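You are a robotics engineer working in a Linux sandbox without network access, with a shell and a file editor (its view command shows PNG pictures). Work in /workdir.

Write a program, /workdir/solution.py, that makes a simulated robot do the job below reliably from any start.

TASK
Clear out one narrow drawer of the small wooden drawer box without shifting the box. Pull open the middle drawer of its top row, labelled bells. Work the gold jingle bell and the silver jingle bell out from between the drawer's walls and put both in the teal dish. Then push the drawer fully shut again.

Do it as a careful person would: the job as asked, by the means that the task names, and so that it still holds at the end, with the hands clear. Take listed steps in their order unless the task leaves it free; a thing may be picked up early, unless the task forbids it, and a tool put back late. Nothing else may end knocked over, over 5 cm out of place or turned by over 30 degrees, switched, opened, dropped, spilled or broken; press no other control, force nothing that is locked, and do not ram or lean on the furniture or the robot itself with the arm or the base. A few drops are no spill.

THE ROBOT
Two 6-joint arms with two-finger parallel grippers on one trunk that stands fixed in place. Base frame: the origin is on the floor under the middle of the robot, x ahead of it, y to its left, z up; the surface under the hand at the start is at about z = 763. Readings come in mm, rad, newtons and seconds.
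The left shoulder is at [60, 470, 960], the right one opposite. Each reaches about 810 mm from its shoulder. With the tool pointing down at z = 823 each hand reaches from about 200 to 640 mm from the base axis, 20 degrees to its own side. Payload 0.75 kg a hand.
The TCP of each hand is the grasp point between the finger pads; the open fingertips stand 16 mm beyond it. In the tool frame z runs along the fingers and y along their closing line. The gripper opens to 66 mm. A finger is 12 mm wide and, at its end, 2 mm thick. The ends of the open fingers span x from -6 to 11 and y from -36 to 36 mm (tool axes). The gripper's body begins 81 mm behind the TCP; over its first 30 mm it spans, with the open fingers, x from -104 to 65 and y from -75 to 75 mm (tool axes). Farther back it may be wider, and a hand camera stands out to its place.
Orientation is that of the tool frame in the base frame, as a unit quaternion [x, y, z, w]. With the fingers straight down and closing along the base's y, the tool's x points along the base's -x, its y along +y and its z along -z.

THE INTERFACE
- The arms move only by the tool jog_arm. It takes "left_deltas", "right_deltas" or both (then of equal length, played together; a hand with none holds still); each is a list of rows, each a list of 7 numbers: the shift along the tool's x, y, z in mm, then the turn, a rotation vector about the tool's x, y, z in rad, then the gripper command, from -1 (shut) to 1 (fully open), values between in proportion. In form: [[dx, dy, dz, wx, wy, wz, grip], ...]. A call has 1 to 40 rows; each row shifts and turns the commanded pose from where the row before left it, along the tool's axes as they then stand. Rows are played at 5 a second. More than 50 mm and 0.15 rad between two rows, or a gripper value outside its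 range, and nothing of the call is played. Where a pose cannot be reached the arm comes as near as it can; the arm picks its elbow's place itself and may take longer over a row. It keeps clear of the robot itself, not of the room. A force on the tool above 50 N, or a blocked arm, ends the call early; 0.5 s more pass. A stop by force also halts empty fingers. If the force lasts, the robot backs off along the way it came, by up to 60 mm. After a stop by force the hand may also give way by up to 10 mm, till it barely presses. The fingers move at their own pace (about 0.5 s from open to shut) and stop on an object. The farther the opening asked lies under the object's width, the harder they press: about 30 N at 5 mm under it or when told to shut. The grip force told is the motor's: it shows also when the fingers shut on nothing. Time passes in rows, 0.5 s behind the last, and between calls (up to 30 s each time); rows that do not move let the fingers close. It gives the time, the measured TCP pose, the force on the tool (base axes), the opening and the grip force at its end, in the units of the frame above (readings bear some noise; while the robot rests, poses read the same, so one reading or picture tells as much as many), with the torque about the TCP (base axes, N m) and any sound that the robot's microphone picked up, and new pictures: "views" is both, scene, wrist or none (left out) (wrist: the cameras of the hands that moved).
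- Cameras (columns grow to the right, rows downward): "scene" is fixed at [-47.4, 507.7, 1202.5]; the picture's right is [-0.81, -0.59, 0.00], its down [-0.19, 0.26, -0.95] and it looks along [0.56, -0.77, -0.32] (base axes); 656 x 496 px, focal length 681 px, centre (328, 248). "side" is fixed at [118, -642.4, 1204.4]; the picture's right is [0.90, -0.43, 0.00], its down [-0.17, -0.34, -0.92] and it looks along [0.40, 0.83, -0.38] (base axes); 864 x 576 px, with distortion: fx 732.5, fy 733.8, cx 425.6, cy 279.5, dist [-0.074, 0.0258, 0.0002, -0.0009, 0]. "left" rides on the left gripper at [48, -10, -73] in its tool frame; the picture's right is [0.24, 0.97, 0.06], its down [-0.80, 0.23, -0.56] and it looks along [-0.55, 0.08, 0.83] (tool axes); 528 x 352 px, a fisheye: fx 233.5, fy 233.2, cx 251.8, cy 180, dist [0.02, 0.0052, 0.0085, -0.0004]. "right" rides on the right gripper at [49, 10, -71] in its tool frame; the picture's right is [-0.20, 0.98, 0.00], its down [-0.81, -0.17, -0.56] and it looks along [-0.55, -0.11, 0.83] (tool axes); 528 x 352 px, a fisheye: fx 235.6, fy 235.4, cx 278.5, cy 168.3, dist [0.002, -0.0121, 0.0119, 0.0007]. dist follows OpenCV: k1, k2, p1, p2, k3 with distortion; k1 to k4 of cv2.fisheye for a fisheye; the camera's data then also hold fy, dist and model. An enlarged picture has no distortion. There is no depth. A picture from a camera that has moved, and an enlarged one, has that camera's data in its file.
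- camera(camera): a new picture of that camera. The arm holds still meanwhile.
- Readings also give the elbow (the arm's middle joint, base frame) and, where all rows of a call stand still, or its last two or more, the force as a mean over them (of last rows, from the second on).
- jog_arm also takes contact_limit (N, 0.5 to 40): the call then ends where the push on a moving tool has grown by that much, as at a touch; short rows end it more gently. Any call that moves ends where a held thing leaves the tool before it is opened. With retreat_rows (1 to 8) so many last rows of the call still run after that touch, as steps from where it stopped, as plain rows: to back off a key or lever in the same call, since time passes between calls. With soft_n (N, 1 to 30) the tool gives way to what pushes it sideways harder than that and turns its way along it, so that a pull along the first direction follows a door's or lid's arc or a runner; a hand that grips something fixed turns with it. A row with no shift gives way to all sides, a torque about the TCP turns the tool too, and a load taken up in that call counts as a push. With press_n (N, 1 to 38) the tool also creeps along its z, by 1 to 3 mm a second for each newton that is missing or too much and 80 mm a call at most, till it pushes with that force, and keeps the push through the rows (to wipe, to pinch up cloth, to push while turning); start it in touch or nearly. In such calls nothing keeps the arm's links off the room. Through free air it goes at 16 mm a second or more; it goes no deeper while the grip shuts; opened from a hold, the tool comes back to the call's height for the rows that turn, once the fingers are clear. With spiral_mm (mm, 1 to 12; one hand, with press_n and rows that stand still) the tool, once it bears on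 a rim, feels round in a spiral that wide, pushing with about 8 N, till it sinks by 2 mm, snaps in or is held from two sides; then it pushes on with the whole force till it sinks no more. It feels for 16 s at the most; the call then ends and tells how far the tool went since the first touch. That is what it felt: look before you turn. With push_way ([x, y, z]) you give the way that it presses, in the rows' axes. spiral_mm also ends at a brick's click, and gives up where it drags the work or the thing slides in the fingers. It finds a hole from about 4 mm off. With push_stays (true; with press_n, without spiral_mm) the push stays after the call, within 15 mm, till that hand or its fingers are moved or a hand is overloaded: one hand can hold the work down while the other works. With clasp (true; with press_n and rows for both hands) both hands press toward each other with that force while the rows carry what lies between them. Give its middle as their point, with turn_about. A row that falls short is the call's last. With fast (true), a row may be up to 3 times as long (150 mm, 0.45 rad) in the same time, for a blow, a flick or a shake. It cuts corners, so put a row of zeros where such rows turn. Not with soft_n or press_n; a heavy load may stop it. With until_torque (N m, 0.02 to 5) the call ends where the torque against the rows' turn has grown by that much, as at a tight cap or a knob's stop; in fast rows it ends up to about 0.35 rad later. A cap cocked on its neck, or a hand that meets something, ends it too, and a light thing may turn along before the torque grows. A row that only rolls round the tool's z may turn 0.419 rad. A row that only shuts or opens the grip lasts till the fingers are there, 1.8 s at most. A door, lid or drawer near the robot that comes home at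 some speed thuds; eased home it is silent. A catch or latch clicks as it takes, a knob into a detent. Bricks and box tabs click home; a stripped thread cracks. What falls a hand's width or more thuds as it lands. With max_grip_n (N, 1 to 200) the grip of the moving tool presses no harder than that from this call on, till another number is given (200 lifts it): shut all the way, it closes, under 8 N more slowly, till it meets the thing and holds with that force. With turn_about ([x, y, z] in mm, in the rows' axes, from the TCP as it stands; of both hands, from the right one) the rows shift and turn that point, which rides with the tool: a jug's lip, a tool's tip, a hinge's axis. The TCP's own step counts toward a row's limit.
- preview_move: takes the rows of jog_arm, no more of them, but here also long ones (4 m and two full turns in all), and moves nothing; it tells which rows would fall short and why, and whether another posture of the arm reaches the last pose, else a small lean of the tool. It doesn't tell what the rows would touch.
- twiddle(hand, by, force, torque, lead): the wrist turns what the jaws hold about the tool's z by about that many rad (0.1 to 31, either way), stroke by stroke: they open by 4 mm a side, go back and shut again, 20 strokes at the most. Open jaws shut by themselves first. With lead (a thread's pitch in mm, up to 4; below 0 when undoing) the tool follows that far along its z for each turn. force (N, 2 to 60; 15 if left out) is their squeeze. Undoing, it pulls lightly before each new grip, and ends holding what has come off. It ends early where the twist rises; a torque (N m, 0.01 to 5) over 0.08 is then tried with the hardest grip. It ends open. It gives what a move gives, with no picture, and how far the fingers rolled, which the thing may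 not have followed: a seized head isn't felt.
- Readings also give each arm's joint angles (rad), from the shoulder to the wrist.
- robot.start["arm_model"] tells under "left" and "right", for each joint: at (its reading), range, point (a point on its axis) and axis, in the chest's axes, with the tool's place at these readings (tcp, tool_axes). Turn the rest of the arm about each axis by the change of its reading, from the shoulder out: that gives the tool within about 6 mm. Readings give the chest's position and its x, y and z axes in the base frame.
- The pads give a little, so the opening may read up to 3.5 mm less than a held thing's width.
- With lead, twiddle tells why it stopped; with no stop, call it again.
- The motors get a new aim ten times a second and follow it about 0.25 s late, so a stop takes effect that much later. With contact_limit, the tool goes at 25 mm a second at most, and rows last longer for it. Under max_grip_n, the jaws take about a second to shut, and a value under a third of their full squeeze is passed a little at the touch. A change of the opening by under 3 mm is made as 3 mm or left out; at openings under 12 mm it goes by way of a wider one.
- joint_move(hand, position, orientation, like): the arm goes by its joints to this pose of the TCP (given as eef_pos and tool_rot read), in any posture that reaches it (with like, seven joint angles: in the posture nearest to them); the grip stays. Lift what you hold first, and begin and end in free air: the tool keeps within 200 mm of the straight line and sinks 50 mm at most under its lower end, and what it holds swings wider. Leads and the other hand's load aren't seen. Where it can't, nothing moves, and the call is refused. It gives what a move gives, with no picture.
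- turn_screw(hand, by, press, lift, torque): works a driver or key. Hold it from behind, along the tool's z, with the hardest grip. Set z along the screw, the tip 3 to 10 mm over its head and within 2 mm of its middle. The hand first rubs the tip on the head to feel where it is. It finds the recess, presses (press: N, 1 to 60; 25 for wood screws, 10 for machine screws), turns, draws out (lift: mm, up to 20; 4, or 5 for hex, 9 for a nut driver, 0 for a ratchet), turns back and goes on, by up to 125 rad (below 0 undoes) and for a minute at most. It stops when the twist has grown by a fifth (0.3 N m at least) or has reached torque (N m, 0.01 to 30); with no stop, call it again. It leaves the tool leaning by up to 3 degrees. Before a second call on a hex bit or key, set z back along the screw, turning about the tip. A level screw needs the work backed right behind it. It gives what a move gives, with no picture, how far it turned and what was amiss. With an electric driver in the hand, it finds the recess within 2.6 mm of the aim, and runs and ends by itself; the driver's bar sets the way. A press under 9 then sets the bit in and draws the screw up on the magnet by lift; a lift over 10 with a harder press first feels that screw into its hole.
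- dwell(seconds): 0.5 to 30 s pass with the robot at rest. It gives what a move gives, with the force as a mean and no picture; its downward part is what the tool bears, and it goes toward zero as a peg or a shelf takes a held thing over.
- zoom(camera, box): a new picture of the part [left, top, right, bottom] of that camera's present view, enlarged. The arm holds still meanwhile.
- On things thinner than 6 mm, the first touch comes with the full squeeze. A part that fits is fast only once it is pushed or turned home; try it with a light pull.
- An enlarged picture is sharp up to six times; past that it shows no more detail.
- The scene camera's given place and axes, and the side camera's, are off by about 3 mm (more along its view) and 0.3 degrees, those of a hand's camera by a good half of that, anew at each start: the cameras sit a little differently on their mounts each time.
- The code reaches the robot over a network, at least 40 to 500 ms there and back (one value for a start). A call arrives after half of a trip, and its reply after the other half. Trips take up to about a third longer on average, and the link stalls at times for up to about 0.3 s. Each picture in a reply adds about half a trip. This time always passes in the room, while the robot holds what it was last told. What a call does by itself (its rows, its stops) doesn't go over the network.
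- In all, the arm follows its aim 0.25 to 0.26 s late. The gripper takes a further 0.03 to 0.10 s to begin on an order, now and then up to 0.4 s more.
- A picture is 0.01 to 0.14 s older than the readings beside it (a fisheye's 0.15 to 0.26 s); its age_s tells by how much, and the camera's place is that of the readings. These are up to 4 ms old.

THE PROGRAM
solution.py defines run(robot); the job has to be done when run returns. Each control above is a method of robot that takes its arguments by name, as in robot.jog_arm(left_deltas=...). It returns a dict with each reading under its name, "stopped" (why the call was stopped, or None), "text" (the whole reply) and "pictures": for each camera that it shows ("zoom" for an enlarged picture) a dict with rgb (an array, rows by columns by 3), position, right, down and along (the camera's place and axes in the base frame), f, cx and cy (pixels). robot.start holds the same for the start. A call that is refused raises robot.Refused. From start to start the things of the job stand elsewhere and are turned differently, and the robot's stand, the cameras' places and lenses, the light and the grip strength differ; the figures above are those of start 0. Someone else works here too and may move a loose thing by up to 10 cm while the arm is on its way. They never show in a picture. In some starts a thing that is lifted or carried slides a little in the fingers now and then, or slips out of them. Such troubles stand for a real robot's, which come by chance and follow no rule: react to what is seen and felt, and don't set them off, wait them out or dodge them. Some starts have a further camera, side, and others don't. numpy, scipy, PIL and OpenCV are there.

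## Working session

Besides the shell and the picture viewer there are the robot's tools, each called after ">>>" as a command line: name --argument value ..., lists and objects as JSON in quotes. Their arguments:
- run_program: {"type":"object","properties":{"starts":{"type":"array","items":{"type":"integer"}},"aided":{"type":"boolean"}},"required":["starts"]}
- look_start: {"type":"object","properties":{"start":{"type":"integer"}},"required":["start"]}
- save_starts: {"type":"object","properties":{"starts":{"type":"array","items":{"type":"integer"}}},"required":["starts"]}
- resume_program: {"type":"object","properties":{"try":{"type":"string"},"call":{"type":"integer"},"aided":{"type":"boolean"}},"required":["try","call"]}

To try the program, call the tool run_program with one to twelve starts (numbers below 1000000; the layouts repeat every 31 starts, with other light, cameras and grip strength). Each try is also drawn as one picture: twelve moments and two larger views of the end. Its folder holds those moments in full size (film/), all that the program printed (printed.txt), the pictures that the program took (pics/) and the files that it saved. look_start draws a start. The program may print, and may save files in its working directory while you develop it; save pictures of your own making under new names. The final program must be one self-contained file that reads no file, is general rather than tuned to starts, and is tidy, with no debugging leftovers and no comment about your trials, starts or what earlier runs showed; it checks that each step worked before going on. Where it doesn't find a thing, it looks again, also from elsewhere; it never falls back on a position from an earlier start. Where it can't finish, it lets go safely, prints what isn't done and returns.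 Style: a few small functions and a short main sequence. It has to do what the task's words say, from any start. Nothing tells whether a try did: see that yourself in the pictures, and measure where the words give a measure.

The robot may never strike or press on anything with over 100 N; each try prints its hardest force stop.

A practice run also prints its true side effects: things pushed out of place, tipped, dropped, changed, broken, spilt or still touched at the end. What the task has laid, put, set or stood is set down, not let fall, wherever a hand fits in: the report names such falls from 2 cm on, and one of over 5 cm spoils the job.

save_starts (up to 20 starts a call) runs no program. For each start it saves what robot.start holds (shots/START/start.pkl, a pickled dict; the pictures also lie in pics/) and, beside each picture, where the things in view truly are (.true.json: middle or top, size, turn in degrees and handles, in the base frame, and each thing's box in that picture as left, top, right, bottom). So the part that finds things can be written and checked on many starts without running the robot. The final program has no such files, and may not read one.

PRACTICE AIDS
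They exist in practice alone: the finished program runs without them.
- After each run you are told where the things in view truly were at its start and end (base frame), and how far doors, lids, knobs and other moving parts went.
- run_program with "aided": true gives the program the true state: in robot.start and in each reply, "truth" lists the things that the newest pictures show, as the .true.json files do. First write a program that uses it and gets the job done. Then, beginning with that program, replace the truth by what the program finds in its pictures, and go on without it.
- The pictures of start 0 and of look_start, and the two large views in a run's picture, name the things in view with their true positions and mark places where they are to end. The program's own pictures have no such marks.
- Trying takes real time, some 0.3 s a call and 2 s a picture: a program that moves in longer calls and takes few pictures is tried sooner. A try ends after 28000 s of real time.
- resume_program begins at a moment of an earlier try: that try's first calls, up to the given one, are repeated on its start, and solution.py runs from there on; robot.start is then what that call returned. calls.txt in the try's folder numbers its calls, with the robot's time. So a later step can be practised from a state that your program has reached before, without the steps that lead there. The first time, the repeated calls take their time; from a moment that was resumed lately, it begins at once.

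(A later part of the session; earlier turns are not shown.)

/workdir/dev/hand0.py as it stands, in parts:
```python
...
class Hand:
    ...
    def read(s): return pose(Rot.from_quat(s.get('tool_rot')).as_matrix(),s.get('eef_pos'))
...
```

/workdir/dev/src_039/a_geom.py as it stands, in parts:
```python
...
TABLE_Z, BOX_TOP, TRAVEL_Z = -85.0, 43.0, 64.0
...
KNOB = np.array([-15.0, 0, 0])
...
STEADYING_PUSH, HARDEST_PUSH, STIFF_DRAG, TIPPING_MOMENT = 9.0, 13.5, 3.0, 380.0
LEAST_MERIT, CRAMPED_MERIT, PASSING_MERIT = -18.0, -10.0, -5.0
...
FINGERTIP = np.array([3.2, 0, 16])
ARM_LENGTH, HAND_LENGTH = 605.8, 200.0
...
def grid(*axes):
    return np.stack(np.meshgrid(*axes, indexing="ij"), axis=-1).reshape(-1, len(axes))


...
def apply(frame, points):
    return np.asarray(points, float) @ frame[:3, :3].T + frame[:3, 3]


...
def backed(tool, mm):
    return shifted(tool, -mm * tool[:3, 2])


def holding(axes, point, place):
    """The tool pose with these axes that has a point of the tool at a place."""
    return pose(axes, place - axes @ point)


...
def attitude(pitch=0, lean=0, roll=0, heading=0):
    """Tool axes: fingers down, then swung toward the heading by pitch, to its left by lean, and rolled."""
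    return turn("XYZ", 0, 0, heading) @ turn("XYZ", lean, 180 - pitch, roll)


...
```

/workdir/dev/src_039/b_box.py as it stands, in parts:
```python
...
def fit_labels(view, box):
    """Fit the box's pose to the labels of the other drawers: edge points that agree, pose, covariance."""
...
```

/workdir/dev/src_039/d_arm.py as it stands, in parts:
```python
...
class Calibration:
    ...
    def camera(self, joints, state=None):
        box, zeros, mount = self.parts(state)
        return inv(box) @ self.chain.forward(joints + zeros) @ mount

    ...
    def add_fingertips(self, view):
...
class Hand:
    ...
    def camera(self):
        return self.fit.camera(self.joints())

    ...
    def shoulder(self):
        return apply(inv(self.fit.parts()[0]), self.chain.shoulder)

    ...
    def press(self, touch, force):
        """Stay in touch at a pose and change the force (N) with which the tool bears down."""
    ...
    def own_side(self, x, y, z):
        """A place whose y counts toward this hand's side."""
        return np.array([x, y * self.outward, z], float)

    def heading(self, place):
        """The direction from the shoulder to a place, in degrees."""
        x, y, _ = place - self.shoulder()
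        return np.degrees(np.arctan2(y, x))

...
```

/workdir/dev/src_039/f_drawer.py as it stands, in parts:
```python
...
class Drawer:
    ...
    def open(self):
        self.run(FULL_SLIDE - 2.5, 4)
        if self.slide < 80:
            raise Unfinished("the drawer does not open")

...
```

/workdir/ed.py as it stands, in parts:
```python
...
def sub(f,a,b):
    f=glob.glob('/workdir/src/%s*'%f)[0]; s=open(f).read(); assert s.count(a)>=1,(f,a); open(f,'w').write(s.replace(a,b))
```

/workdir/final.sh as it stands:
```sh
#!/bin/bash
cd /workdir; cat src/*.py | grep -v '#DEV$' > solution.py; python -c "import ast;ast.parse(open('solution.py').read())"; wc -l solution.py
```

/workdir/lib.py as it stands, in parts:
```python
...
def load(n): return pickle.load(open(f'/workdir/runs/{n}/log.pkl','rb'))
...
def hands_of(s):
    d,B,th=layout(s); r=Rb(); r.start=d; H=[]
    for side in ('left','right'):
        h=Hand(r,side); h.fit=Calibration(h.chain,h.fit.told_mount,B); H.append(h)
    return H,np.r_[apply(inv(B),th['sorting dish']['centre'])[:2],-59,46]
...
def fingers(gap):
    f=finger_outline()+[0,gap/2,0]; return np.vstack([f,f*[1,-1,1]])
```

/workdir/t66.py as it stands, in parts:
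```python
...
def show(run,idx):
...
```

```bash
cd /workdir; grep -vE '^  (sight|find)' runs/042_start7066/out.txt | sed -E 's/sort \[[^]]*\] [0-9]+ //; s/ +/ /g' | awk '/TRUTH/{s=1} s' | head -110 | cut -c1-170
```

```text
 TRUTH #31 bell [59.5 -0.8 0. ] 0.0 smal [ 68.6 -0.8 -21. ] 0
 move l [-330.2 304.6 202.5] err [-2.2 -0.3 -0.2] F [11.8 -3.7 3.8] gap 0.0 t 66.4 # 32
 move r [ -5.2 -150.9 110.2] err [ 0.2 -0.9 -3.8] F [-14.4 -10.5 0.6] gap 0.0 t 71.2 # 33
 move r [ 37.8 -107.3 70.7] err [ 1.3 1.1 -3.2] F [-21.8 -16.3 0.4] gap 0.0 t 73.4 # 34
 move r [ 37.8 -107.3 59.7] err [1. 0.3 2.8] F [10. 7.2 3.3] gap 0.0 t 74.7 # 35
 move r [ 38.9 -107. 62.5] err [ 1.6 -3.9 -1.6] F [-12.7 -7.3 15.6] gap 0.0 t 76.5 # 36
 TRUTH #36 bell [59.5 -0.8 0. ] 0.0 smal [ 68.6 -0.8 -21. ] 0
 move l [-64.3 -0. 22.6] err [-0.2 -1.2 0. ] F [-11.8 12.8 3.9] gap 36.0 t 81.1 # 37
 move l [-34.3 -0. 10.6] err [-1.7 1.6 -1.1] F [-13.4 13.3 4.1] gap 36.0 t 83.0 # 38
 move l [-19.3 0. 7.6] err [-1.9 1.5 -2.9] F [-12.6 12.5 4.3] gap 36.0 t 85.5 # 40
 move l [-18.8 -0.5 8.2] err [-0.3 1.2 -2.2] F [-12. 13.3 5. ] gap 36.0 t 87.0 # 41
 move l [-18.9 -1. 9.3] err [-1.1 1.3 -3.3] F [-0.7 3.1 -8.7] gap 36.0 t 88.1 # 42
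 move l [-18.5 -1.2 10.4] err [-1. 1.8 -3. ] F [-7. 9. -2.4] gap 36.0 t 89.5 # 43
 move l [-18.4 -1.6 10.5] err [ 0.1 0.2 -0.6] F [-7.6 10.9 -2. ] gap 36.0 t 90.7 # 44
 grip 0 15.0 32.7
 TRUTH #45 bell [59.7 -1.8 0. ] 0.0 smal [ 69.7 -1.7 -21. ] 0
 move l [-25.1 -0.9 10.1] err [3.1 1.5 0.2] F [ 20.4 -20.2 -6.5] gap 15.0 t 94.1 # 46
 leg lag 3.1 crept 0.1 drag 0.0
 TRUTH #46 bell [55.3 0.8 0. ] 0.1 smal [ 65.4 0.9 -21. ] 0
 move l [-29. -0.9 10.1] err [2.2 1.7 0.4] F [ 20.5 -16.9 -7.4] gap 15.0 t 96.0 # 47
 leg lag 2.2 crept 0.1 drag 1.0
 TRUTH #47 bell [51.3 1.3 0. ] 0.3 smal [ 61.2 2.4 -21. ] 0
 move l [-33.8 -0.9 10.1] err [1.5 1.8 0.5] F [ 21.1 -16.5 -5.4] gap 15.0 t 98.1 # 48
 leg lag 1.5 crept 0.1 drag 1.8
 TRUTH #48 bell [45.2 1.7 0. ] 4.7 smal [ 60.2 2.3 -21. ] 0
 move l [-53.2 -0.9 10.1] err [0.6 0.2 0.5] F [ 19. -16.5 -0.5] gap 15.1 t 100.8 # 49
 leg lag 0.6 crept 0.1 drag 2.3
 TRUTH #49 bell [25. 2.4 0. ] 16.9 smal [ 51.9 4.4 -21. ] 0
 move l [-97.6 -0.9 10.1] err [ 2.2 -0.2 0.3] F [ 18.2 -14.3 -1. ] gap 15.1 t 104.2 # 50
 leg lag 2.2 crept 0.1 drag 2.5
 TRUTH #50 bell [-17.4 3.8 0. ] 45.7 smal [ 37.5 7.8 -21. ] 0
 move r [ 40.4 -110.9 60.9] err [ 8.8 -9.6 0.1] F [-10.1 -7.5 23.8] gap 0.0 t 106.0 # 51
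 TRUTH #51 bell [-17.4 3.8 0. ] 45.9 smal [ 37.5 7.8 -21. ] 0
 move l [-95.5 -1.2 10.4] err [ 0.1 0.3 -0.1] F [-8.4 6.9 -0.5] gap 15.1 t 107.2 # 52
 grip 36 36.1 0.0
 move l [-118.8 -1.1 22.7] err [ 1.7 -0.7 -3.7] F [ 10.8 -13.8 -7. ] gap 36.1 t 110.3 # 54
 move l [-117.1 -1.7 109. ] err [ 1.4 0. -2.8] F [-1. 1.7 -8.4] gap 36.1 t 112.1 # 55
 TRUTH #55 bell [-18.4 3.6 0. ] 45.9 smal [ 37.5 7.8 -21. ] 0
 move r [ 49.1 -120.7 60.9] err [-0.3 -0.6 0.1] F [-6.6 -6.3 -1.9] gap 0.0 t 113.9 # 56
 move r [ 48.8 -121.3 81. ] err [-0.4 -0.3 -3.5] F [-0.1 1.1 -8.6] gap 0.0 t 115.9 # 57
 move r [ -5.2 -150.9 110.2] err [ 0.5 -0.6 -4.1] F [19.4 14.5 -2.4] gap 0.0 t 117.7 # 58
 move r [-240.3 -529.1 201.6] err [-2.5 1.2 -0.4] F [11.9 4. 3.6] gap 0.0 t 121.1 # 59
 TRUTH #59 bell [-18.4 3.6 0. ] 45.9 smal [ 37.5 7.8 -21. ] 0
 move l [-330.5 304.2 202.6] err [ 2.3 -2.3 1.4] F [11.6 -4.4 4.3] gap 36.1 t 124.3 # 60
 move r [-184.8 -44.3 147.8] err [0.2 0.4 2.6] F [ -9.5 -26.5 -4.4] gap 0.0 t 128.1 # 61
 label contrast 0.47 slide 45.9
 move r [-246.9 -515.7 201.3] err [-0.9 -0.7 -1.9] F [12.5 4.6 3.9] gap 0.0 t 132.4 # 63
 move l [-133.4 16.7 127.2] err [ 0.7 -0.5 -1. ] F [-7.5 8.6 0.9] gap 36.1 t 135.7 # 64
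 label contrast 0.50 slide 45.9
 TRUTH #65 bell [-18.4 3.6 0. ] 45.9 jing [-30.5 21.4 -4. ] 0 jing [-27.4 -24.5 -4. ] 0 smal [ 37.5 7.8 -21. ] 0
 move l [-276.8 321.5 202.6] err [ 2.8 -0.8 1. ] F [11.3 -3.9 4.4] gap 36.1 t 139.2 # 66
 move r [ -7.3 -148.7 110.2] err [-1.5 -1.5 -2.1] F [-13.4 -11.6 0.7] gap 0.0 t 143.8 # 67
 move r [ 37.5 -107. 70.7] err [-1.9 -0.9 -2.6] F [-18.8 -15.7 0.8] gap 0.0 t 146.2 # 68
 move r [ 37.5 -107. 59.7] err [0.7 0.1 1.2] F [-5.3 -4.2 5.2] gap 0.0 t 147.7 # 69
 move r [ 38.2 -106.8 60.9] err [ 2.3 -3.5 -0.2] F [-5.2 -4.9 15.6] gap 0.0 t 149.5 # 70
 TRUTH #70 bell [-18.4 3.6 0. ] 45.9 jing [-30.5 21.4 -4. ] 0 jing [-27.4 -24.5 -4. ] 0 smal [ 37.5 7.8 -21. ] 0
 move l [-110. 0. 22.6] err [ 3.1 0.2 -0.8] F [-9.1 12.7 4. ] gap 36.1 t 153.9 # 71
 move l [-80. 0. 10.6] err [ 1.6 0.6 -0.9] F [-10.8 11.6 4. ] gap 36.1 t 155.8 # 72
 move l [-65. 0. 7.6] err [ 1.8 -0.1 -1.8] F [-10.4 13.2 3.3] gap 36.1 t 158.0 # 74
 move l [-65.5 0. 8.1] err [-0.1 -0.8 -2.6] F [ 11.9 -14.2 -7.9] gap 36.1 t 159.2 # 75
 move l [-65.1 0.6 9.5] err [ 0.5 0.9 -2.6] F [ 9.4 -13.1 -8.6] gap 36.1 t 160.5 # 76
 move l [-65.3 -0.4 10. ] err [ 0.9 1.8 -2.6] F [ 1.6 0.3 -7.7] gap 36.1 t 161.7 # 77
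 move l [-65.8 -1.4 10.2] err [ 0.1 1.7 -2.3] F [ 2.6 -1.9 -8.2] gap 36.1 t 163.0 # 78
 grip 0 15.0 33.0
 TRUTH #79 bell [-18.4 3.6 0. ] 45.9 smal [ 37.5 7.8 -21. ] 0
 move r [ 40.4 -110.3 60.7] err [ 7.4 -9.5 0.3] F [-2. -0.8 23.6] gap 0.0 t 166.2 # 80
 TRUTH #80 bell [-18.4 3.6 0. ] 45.9 smal [ 37.5 7.8 -21. ] 0
 move l [-65.6 0.3 8.1] err [ 0.1 0. -0.2] F [-2.7 1.6 0.1] gap 15.0 t 167.3 # 81
 grip 36 36.0 0.0
 move l [-90.6 0.2 17.9] err [ 0. 0.2 -1.6] F [ 10.1 -13.8 -8.2] gap 36.0 t 170.5 # 83
 move l [-90.5 0.5 106.3] err [ 0.8 -0.4 -0.8] F [-1. 3.3 -8.4] gap 36.0 t 172.3 # 84
 TRUTH #84 bell [-18.4 3.6 0. ] 46.0 smal [ 37.5 7.8 -21. ] 0
 move r [ 48.1 -120.2 60.9] err [-0.2 0.2 0.3] F [12.3 11.2 1.5] gap 0.0 t 174.1 # 85
 move r [ 47.9 -120. 81.2] err [-0.4 -0.5 -2.8] F [ 0.2 -0.8 -9.3] gap 0.0 t 176.0 # 86
 move r [ -7.3 -148.7 110.2] err [-1.4 0.3 -4.8] F [16.7 14. -2.5] gap 0.0 t 177.6 # 87
 move r [-246.9 -515.7 201.3] err [-0.1 -0.1 -0.8] F [12.6 4. 4.3] gap 0.0 t 181.0 # 88
 TRUTH #88 bell [-18.4 3.6 0. ] 46.0 smal [ 37.5 7.8 -21. ] 0
 move l [-276.7 322. 202.7] err [-2.3 -1.2 0.9] F [11.3 -4.5 5.7] gap 36.0 t 184.2 # 89
 move r [-146.7 -21.8 125.5] err [-1.9 -2.2 -3.6] F [-10.9 -30.6 -6.2] gap 0.0 t 188.2 # 90
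 label contrast 0.50 slide 46.0
 move r [-247. -516.7 201.5] err [ 2.7 -2.5 1.3] F [12. 2.8 4.3] gap 0.0 t 192.5 # 92
 move l [-133.4 16.7 127.2] err [-0.8 0.9 -2.5] F [-8.3 13.8 -1.2] gap 36.0 t 195.5 # 93
 label contrast 0.49 slide 46.1
 TRUTH #94 bell [-18.4 3.6 0. ] 46.0 smal [ 37.5 7.8 -21. ] 0
 move l [-276.5 322. 202.7] err [1.6 2.7 2.2] F [11.7 -3.8 5.1] gap 36.0 t 199.0 # 95
 move r [ -7.2 -148.8 110.2] err [ 0.5 -0.4 -2.6] F [-12.8 -11.7 1.2] gap 0.0 t 203.5 # 96
 move r [ 37.5 -107. 70.7] err [-1.1 -0. -3. ] F [-18.5 -14.9 -0.4] gap 0.0 t 205.7 # 97
 move r [ 37.5 -107. 59.7] err [-0.6 -0.1 1.2] F [-3.6 -3.4 6.6] gap 0.0 t 207.3 # 98
 move r [ 37. -107.1 61. ] err [ 2.4 -3.3 -0. ] F [-6. -3.3 16.3] gap 0.0 t 209.1 # 99
 TRUTH #99 bell [-18.4 3.6 0. ] 46.0 smal [ 37.5 7.8 -21. ] 0
 move l [-110.1 -0. 22.6] err [2.6 0.7 0.8] F [-9.5 12.1 2.3] gap 36.0 t 213.4 # 100
 move l [-80.1 -0. 10.6] err [0.2 1.4 0.7] F [-10.1 12.6 3. ] gap 36.0 t 215.2 # 101
 move l [-65.1 0. 7.6] err [0. 0.7 0.6] F [-10.2 12.7 4. ] gap 36.0 t 217.5 # 103
 move l [-65.1 -0.2 7.4] err [0.1 0.8 0.5] F [-8.1 13.6 3.4] gap 36.0 t 218.7 # 104
 move l [-65.2 -0.6 7.2] err [0.2 1.1 0.7] F [-9.3 13.2 4. ] gap 36.0 t 219.8 # 105
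 move l [-65.3 -1. 7. ] err [-0.3 -0.4 -0.4] F [-9.5 14.2 3.5] gap 36.0 t 221.1 # 106
 move l [-65. 0. 7.7] err [-0.8 -1.1 -0.4] F [ 10.1 -15.3 -8. ] gap 36.0 t 222.3 # 107
 grip 0 15.0 33.3
 TRUTH #108 bell [-18.4 3.6 0. ] 46.0 smal [ 37.5 7.8 -21. ] 0
 move r [ 39.4 -110.4 61. ] err [ 8.1 -10.3 -0.1] F [-3.8 -5. 22.9] gap 0.0 t 225.5 # 109
 TRUTH #109 bell [-18.4 3.6 0. ] 46.0 smal [ 37.5 7.8 -21. ] 0
 move l [-65.9 -0.1 6.7] err [-0.1 -0. -0.1] F [-0.9 1. -0.1] gap 15.0 t 226.7 # 110
 grip 36 36.0 0.0
 move l [-91.1 -0. 16.4] err [-0.6 -0.7 -1.4] F [ 9.8 -13.2 -7.3] gap 36.0 t 229.8 # 112
 move l [-91.8 -0.7 105. ] err [-0.1 0.4 -1.1] F [ 0.4 0.4 -9. ] gap 36.0 t 231.6 # 113
 TRUTH #113 bell [-18.4 3.6 0. ] 46.0 smal [ 37.5 7.8 -21. ] 0
 move r [ 47.6 -120.8 60.8] err [ 0.1 -0.7 0.2] F [-12.4 -9.2 -2.5] gap 0.0 t 233.4 # 114
 move r [ 47.7 -121.5 81. ] err [-0.5 -0.4 -2.6] F [ 0.4 -0.1 -9.4] gap 0.0 t 235.4 # 115
 move r [ -7.2 -148.8 110.2] err [-0.3 -0.2 -2.9] F [18.3 14.3 -1.7] gap 0.0 t 236.9 # 116
 move r [-247. -516.7 201.5] err [-2.9 -0.2 1.8] F [12.1 4.2 3.9] gap 0.0 t 240.3 # 117
```

```bash
cd /workdir && cat lib.py | head -60; cat > t80.py <<'E'
import sys,pickle,glob,re
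import numpy as np
np.set_printoptions(suppress=True,precision=3,linewidth=220)
log=pickle.load(open(f'runs/{sys.argv[1]}/log.pkl','rb'))
s=sys.argv[2]
for i in map(int,sys.argv[3:]):
    n,k,o=log[i]
    print(i,n,[x for x in k if 'deltas' in x],np.array(o[s+'_joint angles']),np.array(o[s+'_eef_pos']),np.array(o[s+'_ft_force']),np.array(o[s+'_moment']))
E
python t80.py 042_start7066 right 34 35 36 45 46 49 50 51 55 56 57; python - <<'E'
import pickle
log=pickle.load(open('/workdir/runs/042_start7066/log.pkl','rb'))
print(log[51][2]['text'][:900])
E
grep -h -B1 -A0 'TRUTH' runs/026*/out.txt runs/029*/out.txt runs/028*/out.txt | grep -E 'move . \[ *[0-9.]+ +-?[0-9.]+ +6[0-9.]+\]' | sed -E 's/ +/ /g' | cut -c1-110 | head -70
```

```text
import glob,pickle,numpy as np
src=''.join(open(f).read() for f in sorted(glob.glob('/workdir/src/*.py')))
exec(src)
np.set_printoptions(suppress=True,precision=1,linewidth=250)
def truth(r): return {x['name']:x for x in r.get('truth',[])}
def true_box(r):
    t=truth(r); a=t['bells drawer']['axis']
    R=Rotation.from_euler('z',np.arctan2(-a[1],-a[0])).as_matrix()
    return pose(R,np.array(t['bells drawer']['handles'][0])+R@[15+t['bells drawer']['now'],0,0])
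def load(n): return pickle.load(open(f'/workdir/runs/{n}/log.pkl','rb'))
import json,time,sys,io,contextlib
def layout(s):
    d=pickle.load(open(f'/workdir/shots/{s}/start.pkl','rb')); th={}
    for f in glob.glob(f'/workdir/shots/{s}/pics/*.true.json'):
        for t in json.load(open(f))['things']: th[t['name']]=t
    d['truth']=list(th.values()); return d,true_box(d),th
class Rb: pass
def hands_of(s):
    d,B,th=layout(s); r=Rb(); r.start=d; H=[]
    for side in ('left','right'):
        h=Hand(r,side); h.fit=Calibration(h.chain,h.fit.told_mount,B); H.append(h)
    return H,np.r_[apply(inv(B),th['sorting dish']['centre'])[:2],-59,46]
def quiet(f,*a,**k):
    with contextlib.redirect_stdout(io.StringIO()): return f(*a,**k)
def sub(f,a,b):
    f=glob.glob('/workdir/src/%s*'%f)[0]; s=open(f).read(); assert s.count(a)>=1,(f,a); open(f,'w').write(s.replace(a,b))
def fingers(gap):
    f=finger_outline()+[0,gap/2,0]; return np.vstack([f,f*[1,-1,1]])
34 jog_arm ['right_deltas'] [0.675 0.812 0.    1.026 0.005 0.445 0.035] [605.6 -32.6 913.4] [-21.8 -16.3   0.4] [ 0.18 -0.34  0.03]
35 jog_arm ['right_deltas'] [0.675 0.812 0.    1.044 0.    0.422 0.037] [605.2 -33.4 908.4] [10.   7.2  3.3] [-0.23  0.38 -0.02]
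36 jog_arm ['right_deltas'] [ 0.67   0.812  0.     1.051 -0.003  0.426  0.033] [606.3 -37.5 906.8] [-12.7  -7.3  15.6] [ 0.35 -0.54  0.03]
45 jog_arm ['left_deltas'] [ 0.67   0.812  0.     1.049 -0.002  0.428  0.033] [606.4 -37.7 906.8] [-11.3  -7.3  15.6] [ 0.26 -0.41 -0.03]
46 jog_arm ['left_deltas'] [ 0.67   0.812  0.     1.049 -0.002  0.428  0.033] [606.4 -37.6 906.9] [-10.3  -6.9  15.6] [ 0.13 -0.31  0.04]
49 jog_arm ['left_deltas'] [ 0.67   0.812  0.     1.047 -0.002  0.429  0.033] [606.4 -37.6 906.9] [-7.2 -5.9 16.1] [ 0.08 -0.22  0.  ]
50 jog_arm ['left_deltas'] [ 0.67   0.812  0.     1.045 -0.002  0.429  0.033] [606.6 -37.5 906.9] [-4.7 -2.9 18.6] [-0.06  0.06  0.03]
51 jog_arm ['right_deltas'] [ 0.653  0.812  0.     1.042 -0.01   0.443  0.035] [613.9 -48.1 906.9] [-10.1  -7.5  23.8] [ 0.57 -0.56 -0.04]
55 jog_arm ['left_deltas'] [ 0.653  0.812  0.     1.042 -0.01   0.445  0.035] [613.8 -48.2 906.8] [-9.8 -8.5 22.6] [ 0.5  -0.5  -0.03]
56 jog_arm ['right_deltas'] [ 0.653  0.808  0.     1.049 -0.016  0.436  0.037] [613.4 -48.8 906.9] [-6.6 -6.3 -1.9] [ 0.27 -0.2   0.03]
57 jog_arm ['right_deltas'] [ 0.653  0.789  0.     1.028 -0.014  0.482  0.038] [613.  -49.  923.4] [-0.1  1.1 -8.6] [ 0.26 -0.26 -0.02]
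t: 106.0
left_eef_pos: [479.3, 85.7, 857.3]
left_tool_rot: [0.02, 0.911, -0.048, 0.41]
left_ft_force: [18.3, -13.9, -1.1]
left_moment: [-0.41, 0.05, -0.25]
left_finger_gap: 15.1
left_grasp_force: 33.1
left_joint angles: [0.93, 0.595, 0.0, 1.644, -1.229, 0.604, 1.847]
left_elbow: [190.0, 295.2, 1175.0]
right_eef_pos: [613.9, -48.1, 906.9]
right_tool_rot: [-0.28, 0.868, 0.134, 0.387]
right_ft_force: [-10.1, -7.5, 23.8]
right_moment: [0.57, -0.56, -0.04]
right_finger_gap: 0.0
right_grasp_force: 26.4
right_joint angles: [0.653, 0.812, 0.0, 1.042, -0.01, 0.443, 0.035]
right_elbow: [265.8, -312.7, 1122.8]
right joints allow a turn about the tool's z of: [2.967, -2.967]
chest position: [-0.4, -0.1, 960.0]
chest axes: [[1.0, 0.0, 0.0004], [0.0, 1.0, 0.0], [-0.0004, 0.0, 1.0]]
 move r [ 63.1 -85.3 61.8] err [-0. -0.2 -0.2] F [ 9.3 9. 18.3] gap 0.0 t 66.1 # 34
 move r [ 63.5 -84. 61.4] err [-0. -0.4 -0.1] F [ 8.8 8.8 18.8] gap 0.0 t 142.7 # 68
 move l [84. 65.3 63.3] err [0.1 0.4 0.2] F [-5.6 0.5 14.1] gap 0.0 t 65.1 # 37
 move l [ 36.7 104.6 60.6] err [ 0.1 0.1 -0.1] F [ 15.2 -12.6 19.7] gap 0.0 t 65.8 # 37
 move l [ 38. 103.1 61.6] err [ 0.4 0.6 -1.1] F [ 16. -13.4 20.2] gap 0.0 t 119.9 # 63
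 move l [ 37.3 103.5 60.5] err [-0. 0.1 -0.2] F [ 16.7 -12.9 19.6] gap 0.0 t 188.6 # 95
 move r [ 84.1 -66. 63.2] err [ 0.1 -0.2 -0.1] F [-8.9 -4.6 12.8] gap 0.0 t 65.8 # 32
 move r [ 83.7 -65.9 62.6] err [ 0.3 -0.2 -0.2] F [17.4 14.9 18.6] gap 0.0 t 343.0 # 146
 move l [83.3 65.6 63.9] err [0.2 0.3 0.2] F [10.7 -9.7 18.2] gap 0.0 t 66.2 # 36
 move l [83.4 65. 63.8] err [-0.1 0.5 0.3] F [-9.4 3.5 14. ] gap 0.0 t 300.5 # 156
 move r [ 38.5 -105.4 61.5] err [ 0. 0.2 -0.3] F [ 5.7 6.4 16.3] gap 0.0 t 75.6 # 36
 move r [ 38.7 -104.5 61.2] err [ 0.1 -0.2 -0.3] F [-10.2 -7. 11.5] gap 0.0 t 368.7 # 161
 move r [ 63.7 -85.8 62.6] err [-0. -0.1 -0.2] F [-3.8 -3. 12.3] gap 0.0 t 55.7 # 32
 move r [ 63.5 -86.7 62.1] err [ 0.1 0.1 -0.2] F [-10.8 -9.4 13.4] gap 0.0 t 307.7 # 157
 move r [ 84.4 -65.2 63.6] err [ 0.2 -0.3 0.1] F [-8.1 -5.9 13. ] gap 0.0 t 74.8 # 38
 move r [ 85.1 -65.8 63.8] err [ 0.1 -0.4 0.1] F [-2.6 0.6 14.4] gap 0.0 t 340.0 # 174
 move r [ 37.6 -105.7 60.4] err [-0. -0.1 -0.3] F [13. 11.5 19.2] gap 0.0 t 70.9 # 38
 move r [ 38. -105.9 64.1] err [ 0.1 -0.3 0.1] F [14.4 14. 19.1] gap 0.0 t 372.5 # 192
 move l [84.1 65.1 62.5] err [-0.5 0.1 -0.4] F [-7.5 6.3 12.6] gap 0.0 t 304.4 # 148
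 move l [64.3 85.7 62.8] err [-0.2 0.4 -0.1] F [-10.6 5.2 12.8] gap 0.0 t 65.3 # 33
 move l [64.2 85.7 63.2] err [-0.1 0.5 -0.2] F [-10.1 6.6 14.2] gap 0.0 t 295.7 # 144
 move l [ 39.8 104.9 61.2] err [ 0. 0. -0.] F [-12.9 7.3 13.4] gap 0.0 t 65.3 # 37
 move r [ 38.2 -108.8 60.3] err [ 2.6 -3.3 -0.3] F [-7.3 -3.9 16.3] gap 0.0 t 67.1 # 34
 move r [ 38.7 -107.9 60.3] err [ 2.8 -3.9 -0. ] F [-13.3 -9.5 15.3] gap 0.0 t 308.6 # 160
 move l [63.2 87.4 65.1] err [ 0.4 -0.2 -0.1] F [ 12.7 -13.3 17.1] gap 0.0 t 63.7 # 35
 move l [64. 84.9 65.2] err [ 0.3 0.1 -0.1] F [-7.4 6.3 14.1] gap 0.0 t 292.5 # 151
 move l [65.6 86.1 64.6] err [ 0.3 0. -0.1] F [-0.7 -0.2 16.4] gap 0.0 t 360.9 # 182
 move r [ 83.2 -66.7 63.3] err [ 0.2 -0. -0.1] F [-6.8 -4.1 14.2] gap 0.0 t 73.8 # 38
 move r [ 84.3 -66.9 63.2] err [-0.1 -0.2 -0.1] F [-4.1 -0.9 11.9] gap 0.0 t 318.4 # 159
 move l [83.3 64.9 62.7] err [ 0.1 0.1 -0.1] F [ 6.2 -9.3 16. ] gap 0.0 t 81.6 # 36
 move l [83.8 66.4 63.1] err [-0. 0.1 -0.1] F [ 0.4 -2.1 15.3] gap 0.0 t 329.7 # 147
 move l [ 36.7 107.3 61.3] err [ 0.9 2.5 -0.1] F [-9. 6.4 16.9] gap 0.0 t 71.8 # 35
 move l [ 36.8 105.3 61.5] err [ 1.4 3.2 -0.2] F [ 1. -2.3 17.8] gap 0.0 t 311.7 # 152
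 move r [ 63.5 -84.5 61.2] err [-0.1 -0.2 -0.1] F [-4.8 -1.2 15.2] gap 0.0 t 58.4 # 34
 move r [ 63.1 -85.3 61.2] err [ 0.3 -0. -0.2] F [-7.6 -3.6 14.3] gap 0.0 t 473.9 # 248
 move r [ 82.6 -63.4 62.5] err [-0.4 -0.6 -1. ] F [-8.4 -6.8 11.9] gap 0.0 t 89.1 # 40
 move r [ 85.3 -65.9 62.6] err [ 0.1 -0.2 -0.1] F [-9.7 -7.5 14.1] gap 0.0 t 58.4 # 32
 move r [ 84.2 -66.5 62.8] err [-0. -0.5 -0.1] F [-3.7 -1.9 13.2] gap 0.0 t 320.2 # 159
```

```bash
cd /workdir && cat > t81.py <<'E'
import sys,pickle,glob,re,os
import numpy as np
np.set_printoptions(suppress=True,precision=1,linewidth=220)
rows=[]
for p in sorted(glob.glob('runs/*/log.pkl')):
    r=p.split('/')[1]
    if int(r[:3])<26: continue
    log=pickle.load(open(p,'rb'))
    for i,(n,k,o) in enumerate(log[:-1]):
        if n=='jog_arm' and k.get('step')==4 and 'goal' in k and k['goal'][0,3]>25 and 55<k['goal'][2,3]<66 and abs(k['goal'][1,3])>55:
            s='left' if 'left_deltas' in k else 'right'
            n2,k2,o2=log[i+1]
            T=k['tool']; tilt=np.degrees(np.arccos(-T[2,2])); side=np.degrees(np.arcsin(T[2,1]))
            dq=(np.array(o2[s+'_joint angles'])-o[s+'_joint angles'])*1000
            d=np.array(o2[s+'_eef_pos'])-o[s+'_eef_pos']
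            rows.append((round(tilt,1),r[:3]+r[9:],s[0],round(side,1),round(dq[0]),round(float(np.hypot(*d[:2])),1),round(T[2,3]+d[2],1)))
pickle.dump(rows,open('v/press.pkl','wb'))
rows.sort()
print(len(rows))
print('tilt<46:',len([r for r in rows if r[0]<46]),'max slip',max(r[5] for r in rows if r[0]<46), 'max tilt', max(r[0] for r in rows if r[0]<46))
for r in rows:
    if r[0]>43.5 or r[5]>1: print(*r)
E
time python t81.py
```

```text
103
tilt<46: 87 max slip 1.1 max tilt 42.6
42.2 0346210 l 0.2 0 1.1 61.9
49.9 0294028 r -0.1 -5 4.2 60.0
49.9 0427066 r -0.2 -5 4.2 60.9
50.0 0284010 l 0.2 -4 2.7 61.2
50.0 0371 r -0.2 -5 3.8 61.5
50.0 0427066 r -0.2 -5 4.1 61.0
50.0 0427066 r -0.1 -4 3.2 60.8
50.1 0284010 l -0.1 -6 3.5 61.3
50.1 0371 r -0.2 -3 3.8 61.7
50.1 0381 r 0.0 -7 4.4 61.4
50.1 0381 r -0.0 -5 4.3 61.6
50.1 0427066 r -0.1 -6 4.2 60.7
50.2 0294028 r -0.0 -7 4.8 60.3
50.3 0274000 r -0.1 -5 4.2 61.2
50.3 0274000 r 0.0 -2 2.7 61.4
50.3 0371 r -0.0 -6 3.6 61.4
50.4 0427066 r -0.2 -4 3.3 60.9
real	0m2.997s
user	0m1.436s
sys	0m1.229s
```

```bash
cd /workdir; cat > t82.py <<'E'
from lib import *
for s in range(31):
    H,dish=hands_of(s)
    H.sort(key=lambda h:norm(h.shoulder())); h=H[1]
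    out=[]
    for x,y,t in (90,60,42),(70,80,42),(45,100,42),(30,105,42),(30,115,42),(15,115,42),(15,128,42),(45,100,50):
        spot=h.own_side(x,y,BOX_TOP+3); T=holding(attitude(t,heading=h.heading(spot)),FINGERTIP,spot)
        out.append(round(norm(backed(T,HAND_LENGTH)[:3,3]-h.shoulder())))
    # least |y| with x=20 and stretch<=560
    ys=[y for y in range(0,135,5) if norm(backed(holding(attitude(42,heading=h.heading(h.own_side(20,y,46))),FINGERTIP,h.own_side(20,y,46)),HAND_LENGTH)[:3,3]-h.shoulder())<561]
    print(s,h.side[0],round(h.heading(h.own_side(45,100,0))),out,ys[:1])
E
python t82.py
```

```text
0 r 36 [581, 553, 522, 507, 501, 489, 482, 497] [10]
1 r 44 [659, 631, 599, 585, 578, 568, 559, 575] [130]
2 r 37 [560, 533, 501, 486, 480, 469, 461, 477] [0]
3 l -35 [555, 528, 496, 482, 476, 464, 457, 472] [0]
4 l -38 [583, 556, 524, 510, 504, 492, 484, 500] [20]
5 l -37 [583, 555, 524, 509, 503, 491, 484, 500] [15]
6 l -38 [562, 534, 503, 488, 482, 470, 462, 478] [0]
7 r 39 [573, 546, 514, 500, 493, 482, 474, 490] [5]
8 l -39 [543, 515, 483, 469, 463, 451, 443, 459] [0]
9 r 39 [527, 499, 467, 453, 447, 435, 427, 443] [0]
10 l -39 [548, 520, 488, 474, 468, 456, 448, 464] [0]
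11 l -34 [635, 607, 576, 561, 555, 543, 536, 552] [95]
12 r 33 [579, 551, 520, 505, 500, 487, 480, 495] [0]
13 r 35 [553, 526, 494, 479, 474, 462, 454, 470] [0]
14 r 41 [531, 503, 472, 457, 451, 440, 431, 447] [0]
15 r 38 [547, 520, 488, 473, 467, 456, 448, 464] [0]
16 r 41 [524, 496, 465, 451, 444, 433, 425, 440] [0]
17 r 61 [1179, 1152, 1122, 1111, 1102, 1095, 1083, 1099] []
18 r 40 [596, 568, 536, 522, 516, 504, 496, 512] [40]
19 r 39 [587, 560, 528, 514, 507, 496, 488, 504] [25]
20 r 43 [538, 510, 478, 464, 458, 447, 438, 454] [0]
21 r 41 [607, 579, 548, 534, 527, 516, 508, 524] [55]
22 r 41 [539, 511, 479, 465, 459, 448, 439, 455] [0]
23 r 41 [608, 580, 549, 534, 528, 517, 508, 524] [60]
24 l -34 [560, 532, 501, 486, 480, 468, 461, 477] [0]
25 l -40 [569, 541, 510, 495, 489, 478, 469, 485] [0]
26 l -32 [609, 582, 551, 536, 531, 518, 511, 527] [45]
27 r 41 [539, 511, 480, 465, 459, 448, 439, 455] [0]
28 r 45 [522, 494, 463, 449, 442, 432, 422, 438] [0]
29 r 45 [636, 608, 577, 563, 556, 546, 537, 553] [100]
30 l -39 [557, 530, 498, 484, 478, 466, 458, 474] [0]
```

```bash
cd /workdir && cat > t83.py <<'E'
from lib import *
from scipy.spatial import cKDTree
body=np.vstack([grid(np.r_[-17:16:6j],np.r_[-75:75:31j],np.r_[-73:-96:5j]),grid(np.r_[-31:21:8j],np.r_[-75:75:31j],[-93]),grid(np.r_[-109:-37:10j],np.r_[-24:24:5j],[-95,-105,-114]),grid(np.r_[37:63:4j],np.r_[-26:26:5j],np.r_[-69:-95:4j]),grid(np.r_[-30:30:5j],np.r_[-30:30:5j],np.r_[-96:-200:12j]),fingers(0),fingers(36)])
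K=cKDTree(np.vstack([apply(holding(attitude(50),FINGERTIP-[0,0,8],KNOB+d),body) for d in ([0,0,0],[-20,0,4],[-45,0,15],[-70,0,0],[-95,0,0])]))
up=cKDTree(np.vstack([apply(holding(attitude(50),FINGERTIP-[0,0,8],KNOB+[-25,0,z]),body) for z in range(10,101,10)]))
for s in (1,29,11,21,23,26,18,28,19):
    H,dish=hands_of(s)
    H.sort(key=lambda h:norm(h.shoulder())); h=H[1]
    out=[]
    for x,y,t in (90,60,42),(70,80,42),(45,100,42),(30,110,42),(22,110,42),(15,128,42),(45,100,50):
        spot=h.own_side(x,y,BOX_TOP+3); T=holding(attitude(t,heading=h.heading(spot)),FINGERTIP,spot)
        P=apply(T,body)
        out.append((round(norm(backed(T,HAND_LENGTH)[:3,3]-h.shoulder())),round(K.query(P)[0].min()),round(up.query(P)[0].min())))
    print(s,h.side[0],*out)
E
python t83.py
```

```text
1 r (659, 30, 39) (631, 36, 41) (599, 27, 37) (582, 32, 34) (576, 32, 29) (559, 46, 37) (575, 26, 37)
29 r (636, 30, 40) (608, 37, 41) (577, 28, 38) (559, 33, 35) (554, 33, 29) (537, 47, 37) (553, 27, 38)
11 l (635, 23, 26) (607, 23, 28) (576, 21, 23) (558, 17, 20) (552, 18, 16) (536, 30, 26) (552, 12, 21)
21 r (607, 27, 35) (579, 31, 37) (548, 23, 31) (530, 26, 29) (524, 27, 25) (508, 40, 33) (524, 20, 31)
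23 r (608, 28, 36) (580, 32, 38) (549, 24, 33) (531, 27, 30) (525, 28, 26) (508, 41, 34) (524, 21, 32)
26 l (609, 23, 24) (582, 21, 25) (551, 21, 22) (533, 15, 17) (526, 16, 14) (511, 27, 24) (527, 10, 18)
18 r (596, 26, 34) (568, 30, 36) (536, 22, 30) (519, 25, 28) (513, 26, 24) (496, 39, 32) (512, 19, 30)
28 r (522, 30, 40) (494, 37, 41) (463, 28, 38) (445, 33, 34) (440, 33, 29) (422, 46, 37) (438, 27, 38)
19 r (587, 26, 34) (560, 29, 36) (528, 22, 30) (510, 25, 28) (504, 26, 23) (488, 39, 32) (504, 18, 29)
```

```bash
cd /workdir && python - <<'E'
import glob,re,numpy as np
out=[]
for p in sorted(glob.glob('runs/*/out.txt')):
    r=p.split('/')[1]
    if int(r[:3])<26: continue
    L=np.array([[float(x) for x in m] for m in re.findall(r'leg lag (\S+) crept (\S+) drag (\S+)',open(p).read())])
    if len(L): out.append((round(abs(L[:,1]).max(),1),round(L[:,2].max(),1),r[:3]+'_'+r[9:]))
print(len(out)); print(*[f'{a}/{b}/{c}' for a,b,c in sorted(out)[::-1]])
E
sed -n 38,115p src/f_drawer.py
```

```text
45
2.6/5.2/028_4003 2.4/5.6/026_2031 2.4/5.5/027_4003 1.1/5.0/029_4022 1.1/3.7/042_7066 0.5/1.7/029_4023 0.5/1.3/027_4004 0.4/4.5/026_3002 0.4/1.6/038_26 0.3/2.4/032_6212 0.3/2.2/029_4024 0.3/1.8/028_4013 0.3/0.8/029_4028 0.3/0.7/029_4014 0.2/2.4/028_4010 0.2/1.6/032_6210 0.2/1.4/027_4005 0.2/1.4/027_4002 0.2/1.3/032_6216 0.2/1.2/028_4009 0.2/1.1/037_1 0.2/1.0/029_4017 0.2/0.9/037_10 0.2/0.9/034_6210 0.2/0.9/027_4006 0.2/0.8/027_4001 0.2/0.7/038_16 0.2/0.6/028_4012 0.2/0.5/029_4025 0.2/0.3/029_4020 0.1/2.9/027_4007 0.1/1.9/029_4018 0.1/1.5/036_6210 0.1/1.5/028_4008 0.1/1.2/038_1 0.1/1.2/026_12 0.1/1.1/037_3 0.1/1.0/029_4021 0.1/0.9/029_4019 0.1/0.7/027_4000 0.1/0.5/037_20 0.1/0.5/029_4015 0.0/2.4/038_17 0.0/0.5/028_4011 0.0/0.0/028_4016


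def steadying_touch(hand):
    """A pose with the fingertips on the box's top and the arm well bent, or None if the hand does not reach."""
    touches = []
    for x, y, tilt in (90, 60, 42), (70, 80, 42), (45, 100, 42), (45, 100, 50):
        spot = hand.own_side(x, y, BOX_TOP + 3)
        touches.append(holding(attitude(tilt, heading=hand.heading(spot)), FINGERTIP, spot))
    return min((touch for touch in touches if hand.reaches(shifted(touch, [10, 0, 30]))), default=None,
               key=lambda touch: max(norm(backed(touch, HAND_LENGTH)[:3, 3] - hand.shoulder()), ARM_LENGTH - 45))


@contextmanager
def box_steadied(helpers):
    """Meanwhile a helping hand, if one reaches, presses on the box's top. Gives that hand and its pose, or None."""
    touch = steadying_touch(helpers[0]) if helpers else None
    if touch is None:
        yield None
        return
    hand = helpers[0].take_turn()
    hand.gap = 0.0
    hand.settle(backed(touch, 80), within=4)
    hand.move(shifted(touch, [0, 0, 12]), 12)
    hand.move(shifted(touch, [0, 0, 1]), 4)
    try:
        pressing = hand.press(hand.tool(), [1, 0, -STEADYING_PUSH]) and abs((hand.tool() - touch)[2, 3]) < 8
        yield Steadying(hand, hand.tool()) if pressing else None
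    finally:
        hand.press(hand.tool(), [0, 0, 0])
        hand.move(shifted(hand.tool(), [0, 0, 20]), 5)
        hand.move(backed(touch, 80))
        hand.park()


class Drawer:
    """The bells drawer: how far it is out and what force it takes to run it. The first hand works the knob."""

    def __init__(self, hands):
        self.hands, self.slide, self.drag = hands, 0.0, 0.0

    def measure(self, expected):
        slides = (look_at_drawer(hand, expected) for hand in self.hands)
        self.slide = next((slide for slide in slides if slide is not None), None)
        if self.slide is None:
            raise Unfinished("the drawer's label does not show")

    def haul(self, goal, step, force, steadying):
        """Move the knob with a force along x. With no hand on the box, bearing down on the knob holds the box."""
        down = 0 if steadying else min(3 * abs(force), TIPPING_MOMENT / -goal[0, 3], HARDEST_PUSH)
        return self.hands[0].move(goal, step, [force, 0, -down])

    def draw(self, to, steadying):
        """Feel the drag in short legs till the drawer follows the knob, ease it to a slide and let the force off.

        Against a stiff drawer the steadying hand presses harder. If the box creeps all the same, this ends early.
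        """
        hand, way, leg, firm = self.hands[0], np.sign(self.slide - to), 7.0, False
        start = hand.tool()
        for _ in range(16):
            if steadying and self.drag > STIFF_DRAG and not firm:
                firm = steadying.hand.press(steadying.touch, [1.5 - 1.5 * way, 0, -HARDEST_PUSH])
                if not firm:
                    break
            crept = (steadying.hand.tool() - steadying.touch)[0, 3] if steadying else 0
            end = shifted(start, [self.slide - to + crept, 0, 0])
            left = way * (end - hand.tool())[0, 3]
            short = max(left - leg, 10) if left > 14 else 0
            goal, step = shifted(end, [-way * short, 0, 0]), 1 + leg / 15 if short else 0.7
            if abs(crept) > 7 or not self.haul(goal, step, way * self.drag, steadying) or not short:
                break
            lag = way * (goal - hand.tool())[0, 3]
            print('  leg lag %.1f crept %.1f drag %.1f' % (lag, crept, self.drag)); rep(hand.robot)  #DEV
            self.drag = np.clip(self.drag + lag / HAND_GIVE, -1, HARDEST_PUSH)
            leg = 7.0 if lag > 2 else min(3 * leg, 45)
        rep(hand.robot)  #DEV
        self.haul(hand.tool(), 1, 0, steadying)

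    def work_knob(self, to, steadying):
```

```bash
cd /workdir && sed -n 256,280p src/d_arm.py && python - <<'E'
from ed import sub
sub('f','''    touches = []
    for x, y, tilt in (90, 60, 42), (70, 80, 42), (45, 100, 42), (45, 100, 50):
        spot = hand.own_side(x, y, BOX_TOP + 3)
        touches.append(holding(attitude(tilt, heading=hand.heading(spot)), FINGERTIP, spot))
''','''    spots = [hand.own_side(x, y, BOX_TOP + 3) for x, y in ((90, 60), (70, 80), (45, 100), (24, 110), (15, 128))]
    touches = [holding(attitude(STEADYING_PITCH, heading=hand.heading(spot)), FINGERTIP, spot) for spot in spots]
''')
sub('a','''LEAST_MERIT, CRAMPED''','''STEADYING_PITCH = 42  # degrees; flatter fingers slide on the wood
LEAST_MERIT, CRAMPED''')
sub('d','''    def sight_box(self):
        """Take a picture and refine the calibration by it. Gives the box's pose in the camera's frame, or None."""
        view, expected''','''    def see_labels(self):
        """Take a picture and fit the box to it, as fit_labels does."""
        view, expected''')
sub('d','''        agreeing, box, cov = max((fit_labels(view, guess) for guess in guesses), key=lambda fit: fit[0])
''','''        return max((fit_labels(view, guess) for guess in guesses), key=lambda fit: fit[0])

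    def box_creep(self):
        """How far along x the box is seen to stand from where it was; 0 if it does not show."""
        agreeing, box, _ = self.see_labels()
        print('  creep', agreeing, (self.camera() - inv(box))[:3, 3], (self.camera() @ box)[:3, 3])  #DEV
        return (self.camera() @ box)[0, 3] if agreeing >= 40 else 0

    def sight_box(self):
        """Take a picture and refine the calibration by it. Gives the box's pose in the camera's frame, or None."""
        agreeing, box, cov = self.see_labels()
''')
sub('d','self.fit.add_fingertips(view)','self.fit.add_fingertips(self.view)')
sub('f','''            if steadying and self.drag > STIFF_DRAG and not firm:
''','''            seen = hand.box_creep()
            if steadying and not firm and (self.drag > STIFF_DRAG or way * seen > 2):
''')
E
./build.sh full
```

```text
    def sight_box(self):
        """Take a picture and refine the calibration by it. Gives the box's pose in the camera's frame, or None."""
        view, expected = self.picture(), inv(self.camera())
        guesses = [expected]
        found, shown = find_labels(view, [expected[:3, :3]])
        if shown.sum() >= 5:
            guesses.append(found)
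        elif found is not None:
            slip = np.round(between(found, expected)[1:3] / PITCH) * PITCH
            guesses.append(found @ pose(np.eye(3), [0, *slip]))
        agreeing, box, cov = max((fit_labels(view, guess) for guess in guesses), key=lambda fit: fit[0])
        before = self.tool()  #DEV
        taken = agreeing >= 40 and self.fit.add_box(self.joints(), box, cov)
        if agreeing >= 70 and not taken:
            self.fit.loosen_box(50)
            taken = self.fit.add_box(self.joints(), box, cov)
        if self.reading("finger_gap") < 0.5:
            self.fit.add_fingertips(view)
        print('  sight', agreeing, taken, 'chi %.0f' % getattr(self.fit, 'surprise', 0), 'jump', (self.tool() - before)[:3, 3], 'box', self.fit.state[:3], 'zeros', self.fit.state[4:10] * 1000, 'mount', self.fit.state[10:13])  #DEV
        self.robot.note(cam=self.camera(), tool=self.tool(), seen=box, agreeing=agreeing)  #DEV
        return box if taken else None

    def face(self, eye, target, roll=0):
        """Take the camera to eye, with the target showing beside the fingertips. False if out of reach."""
```

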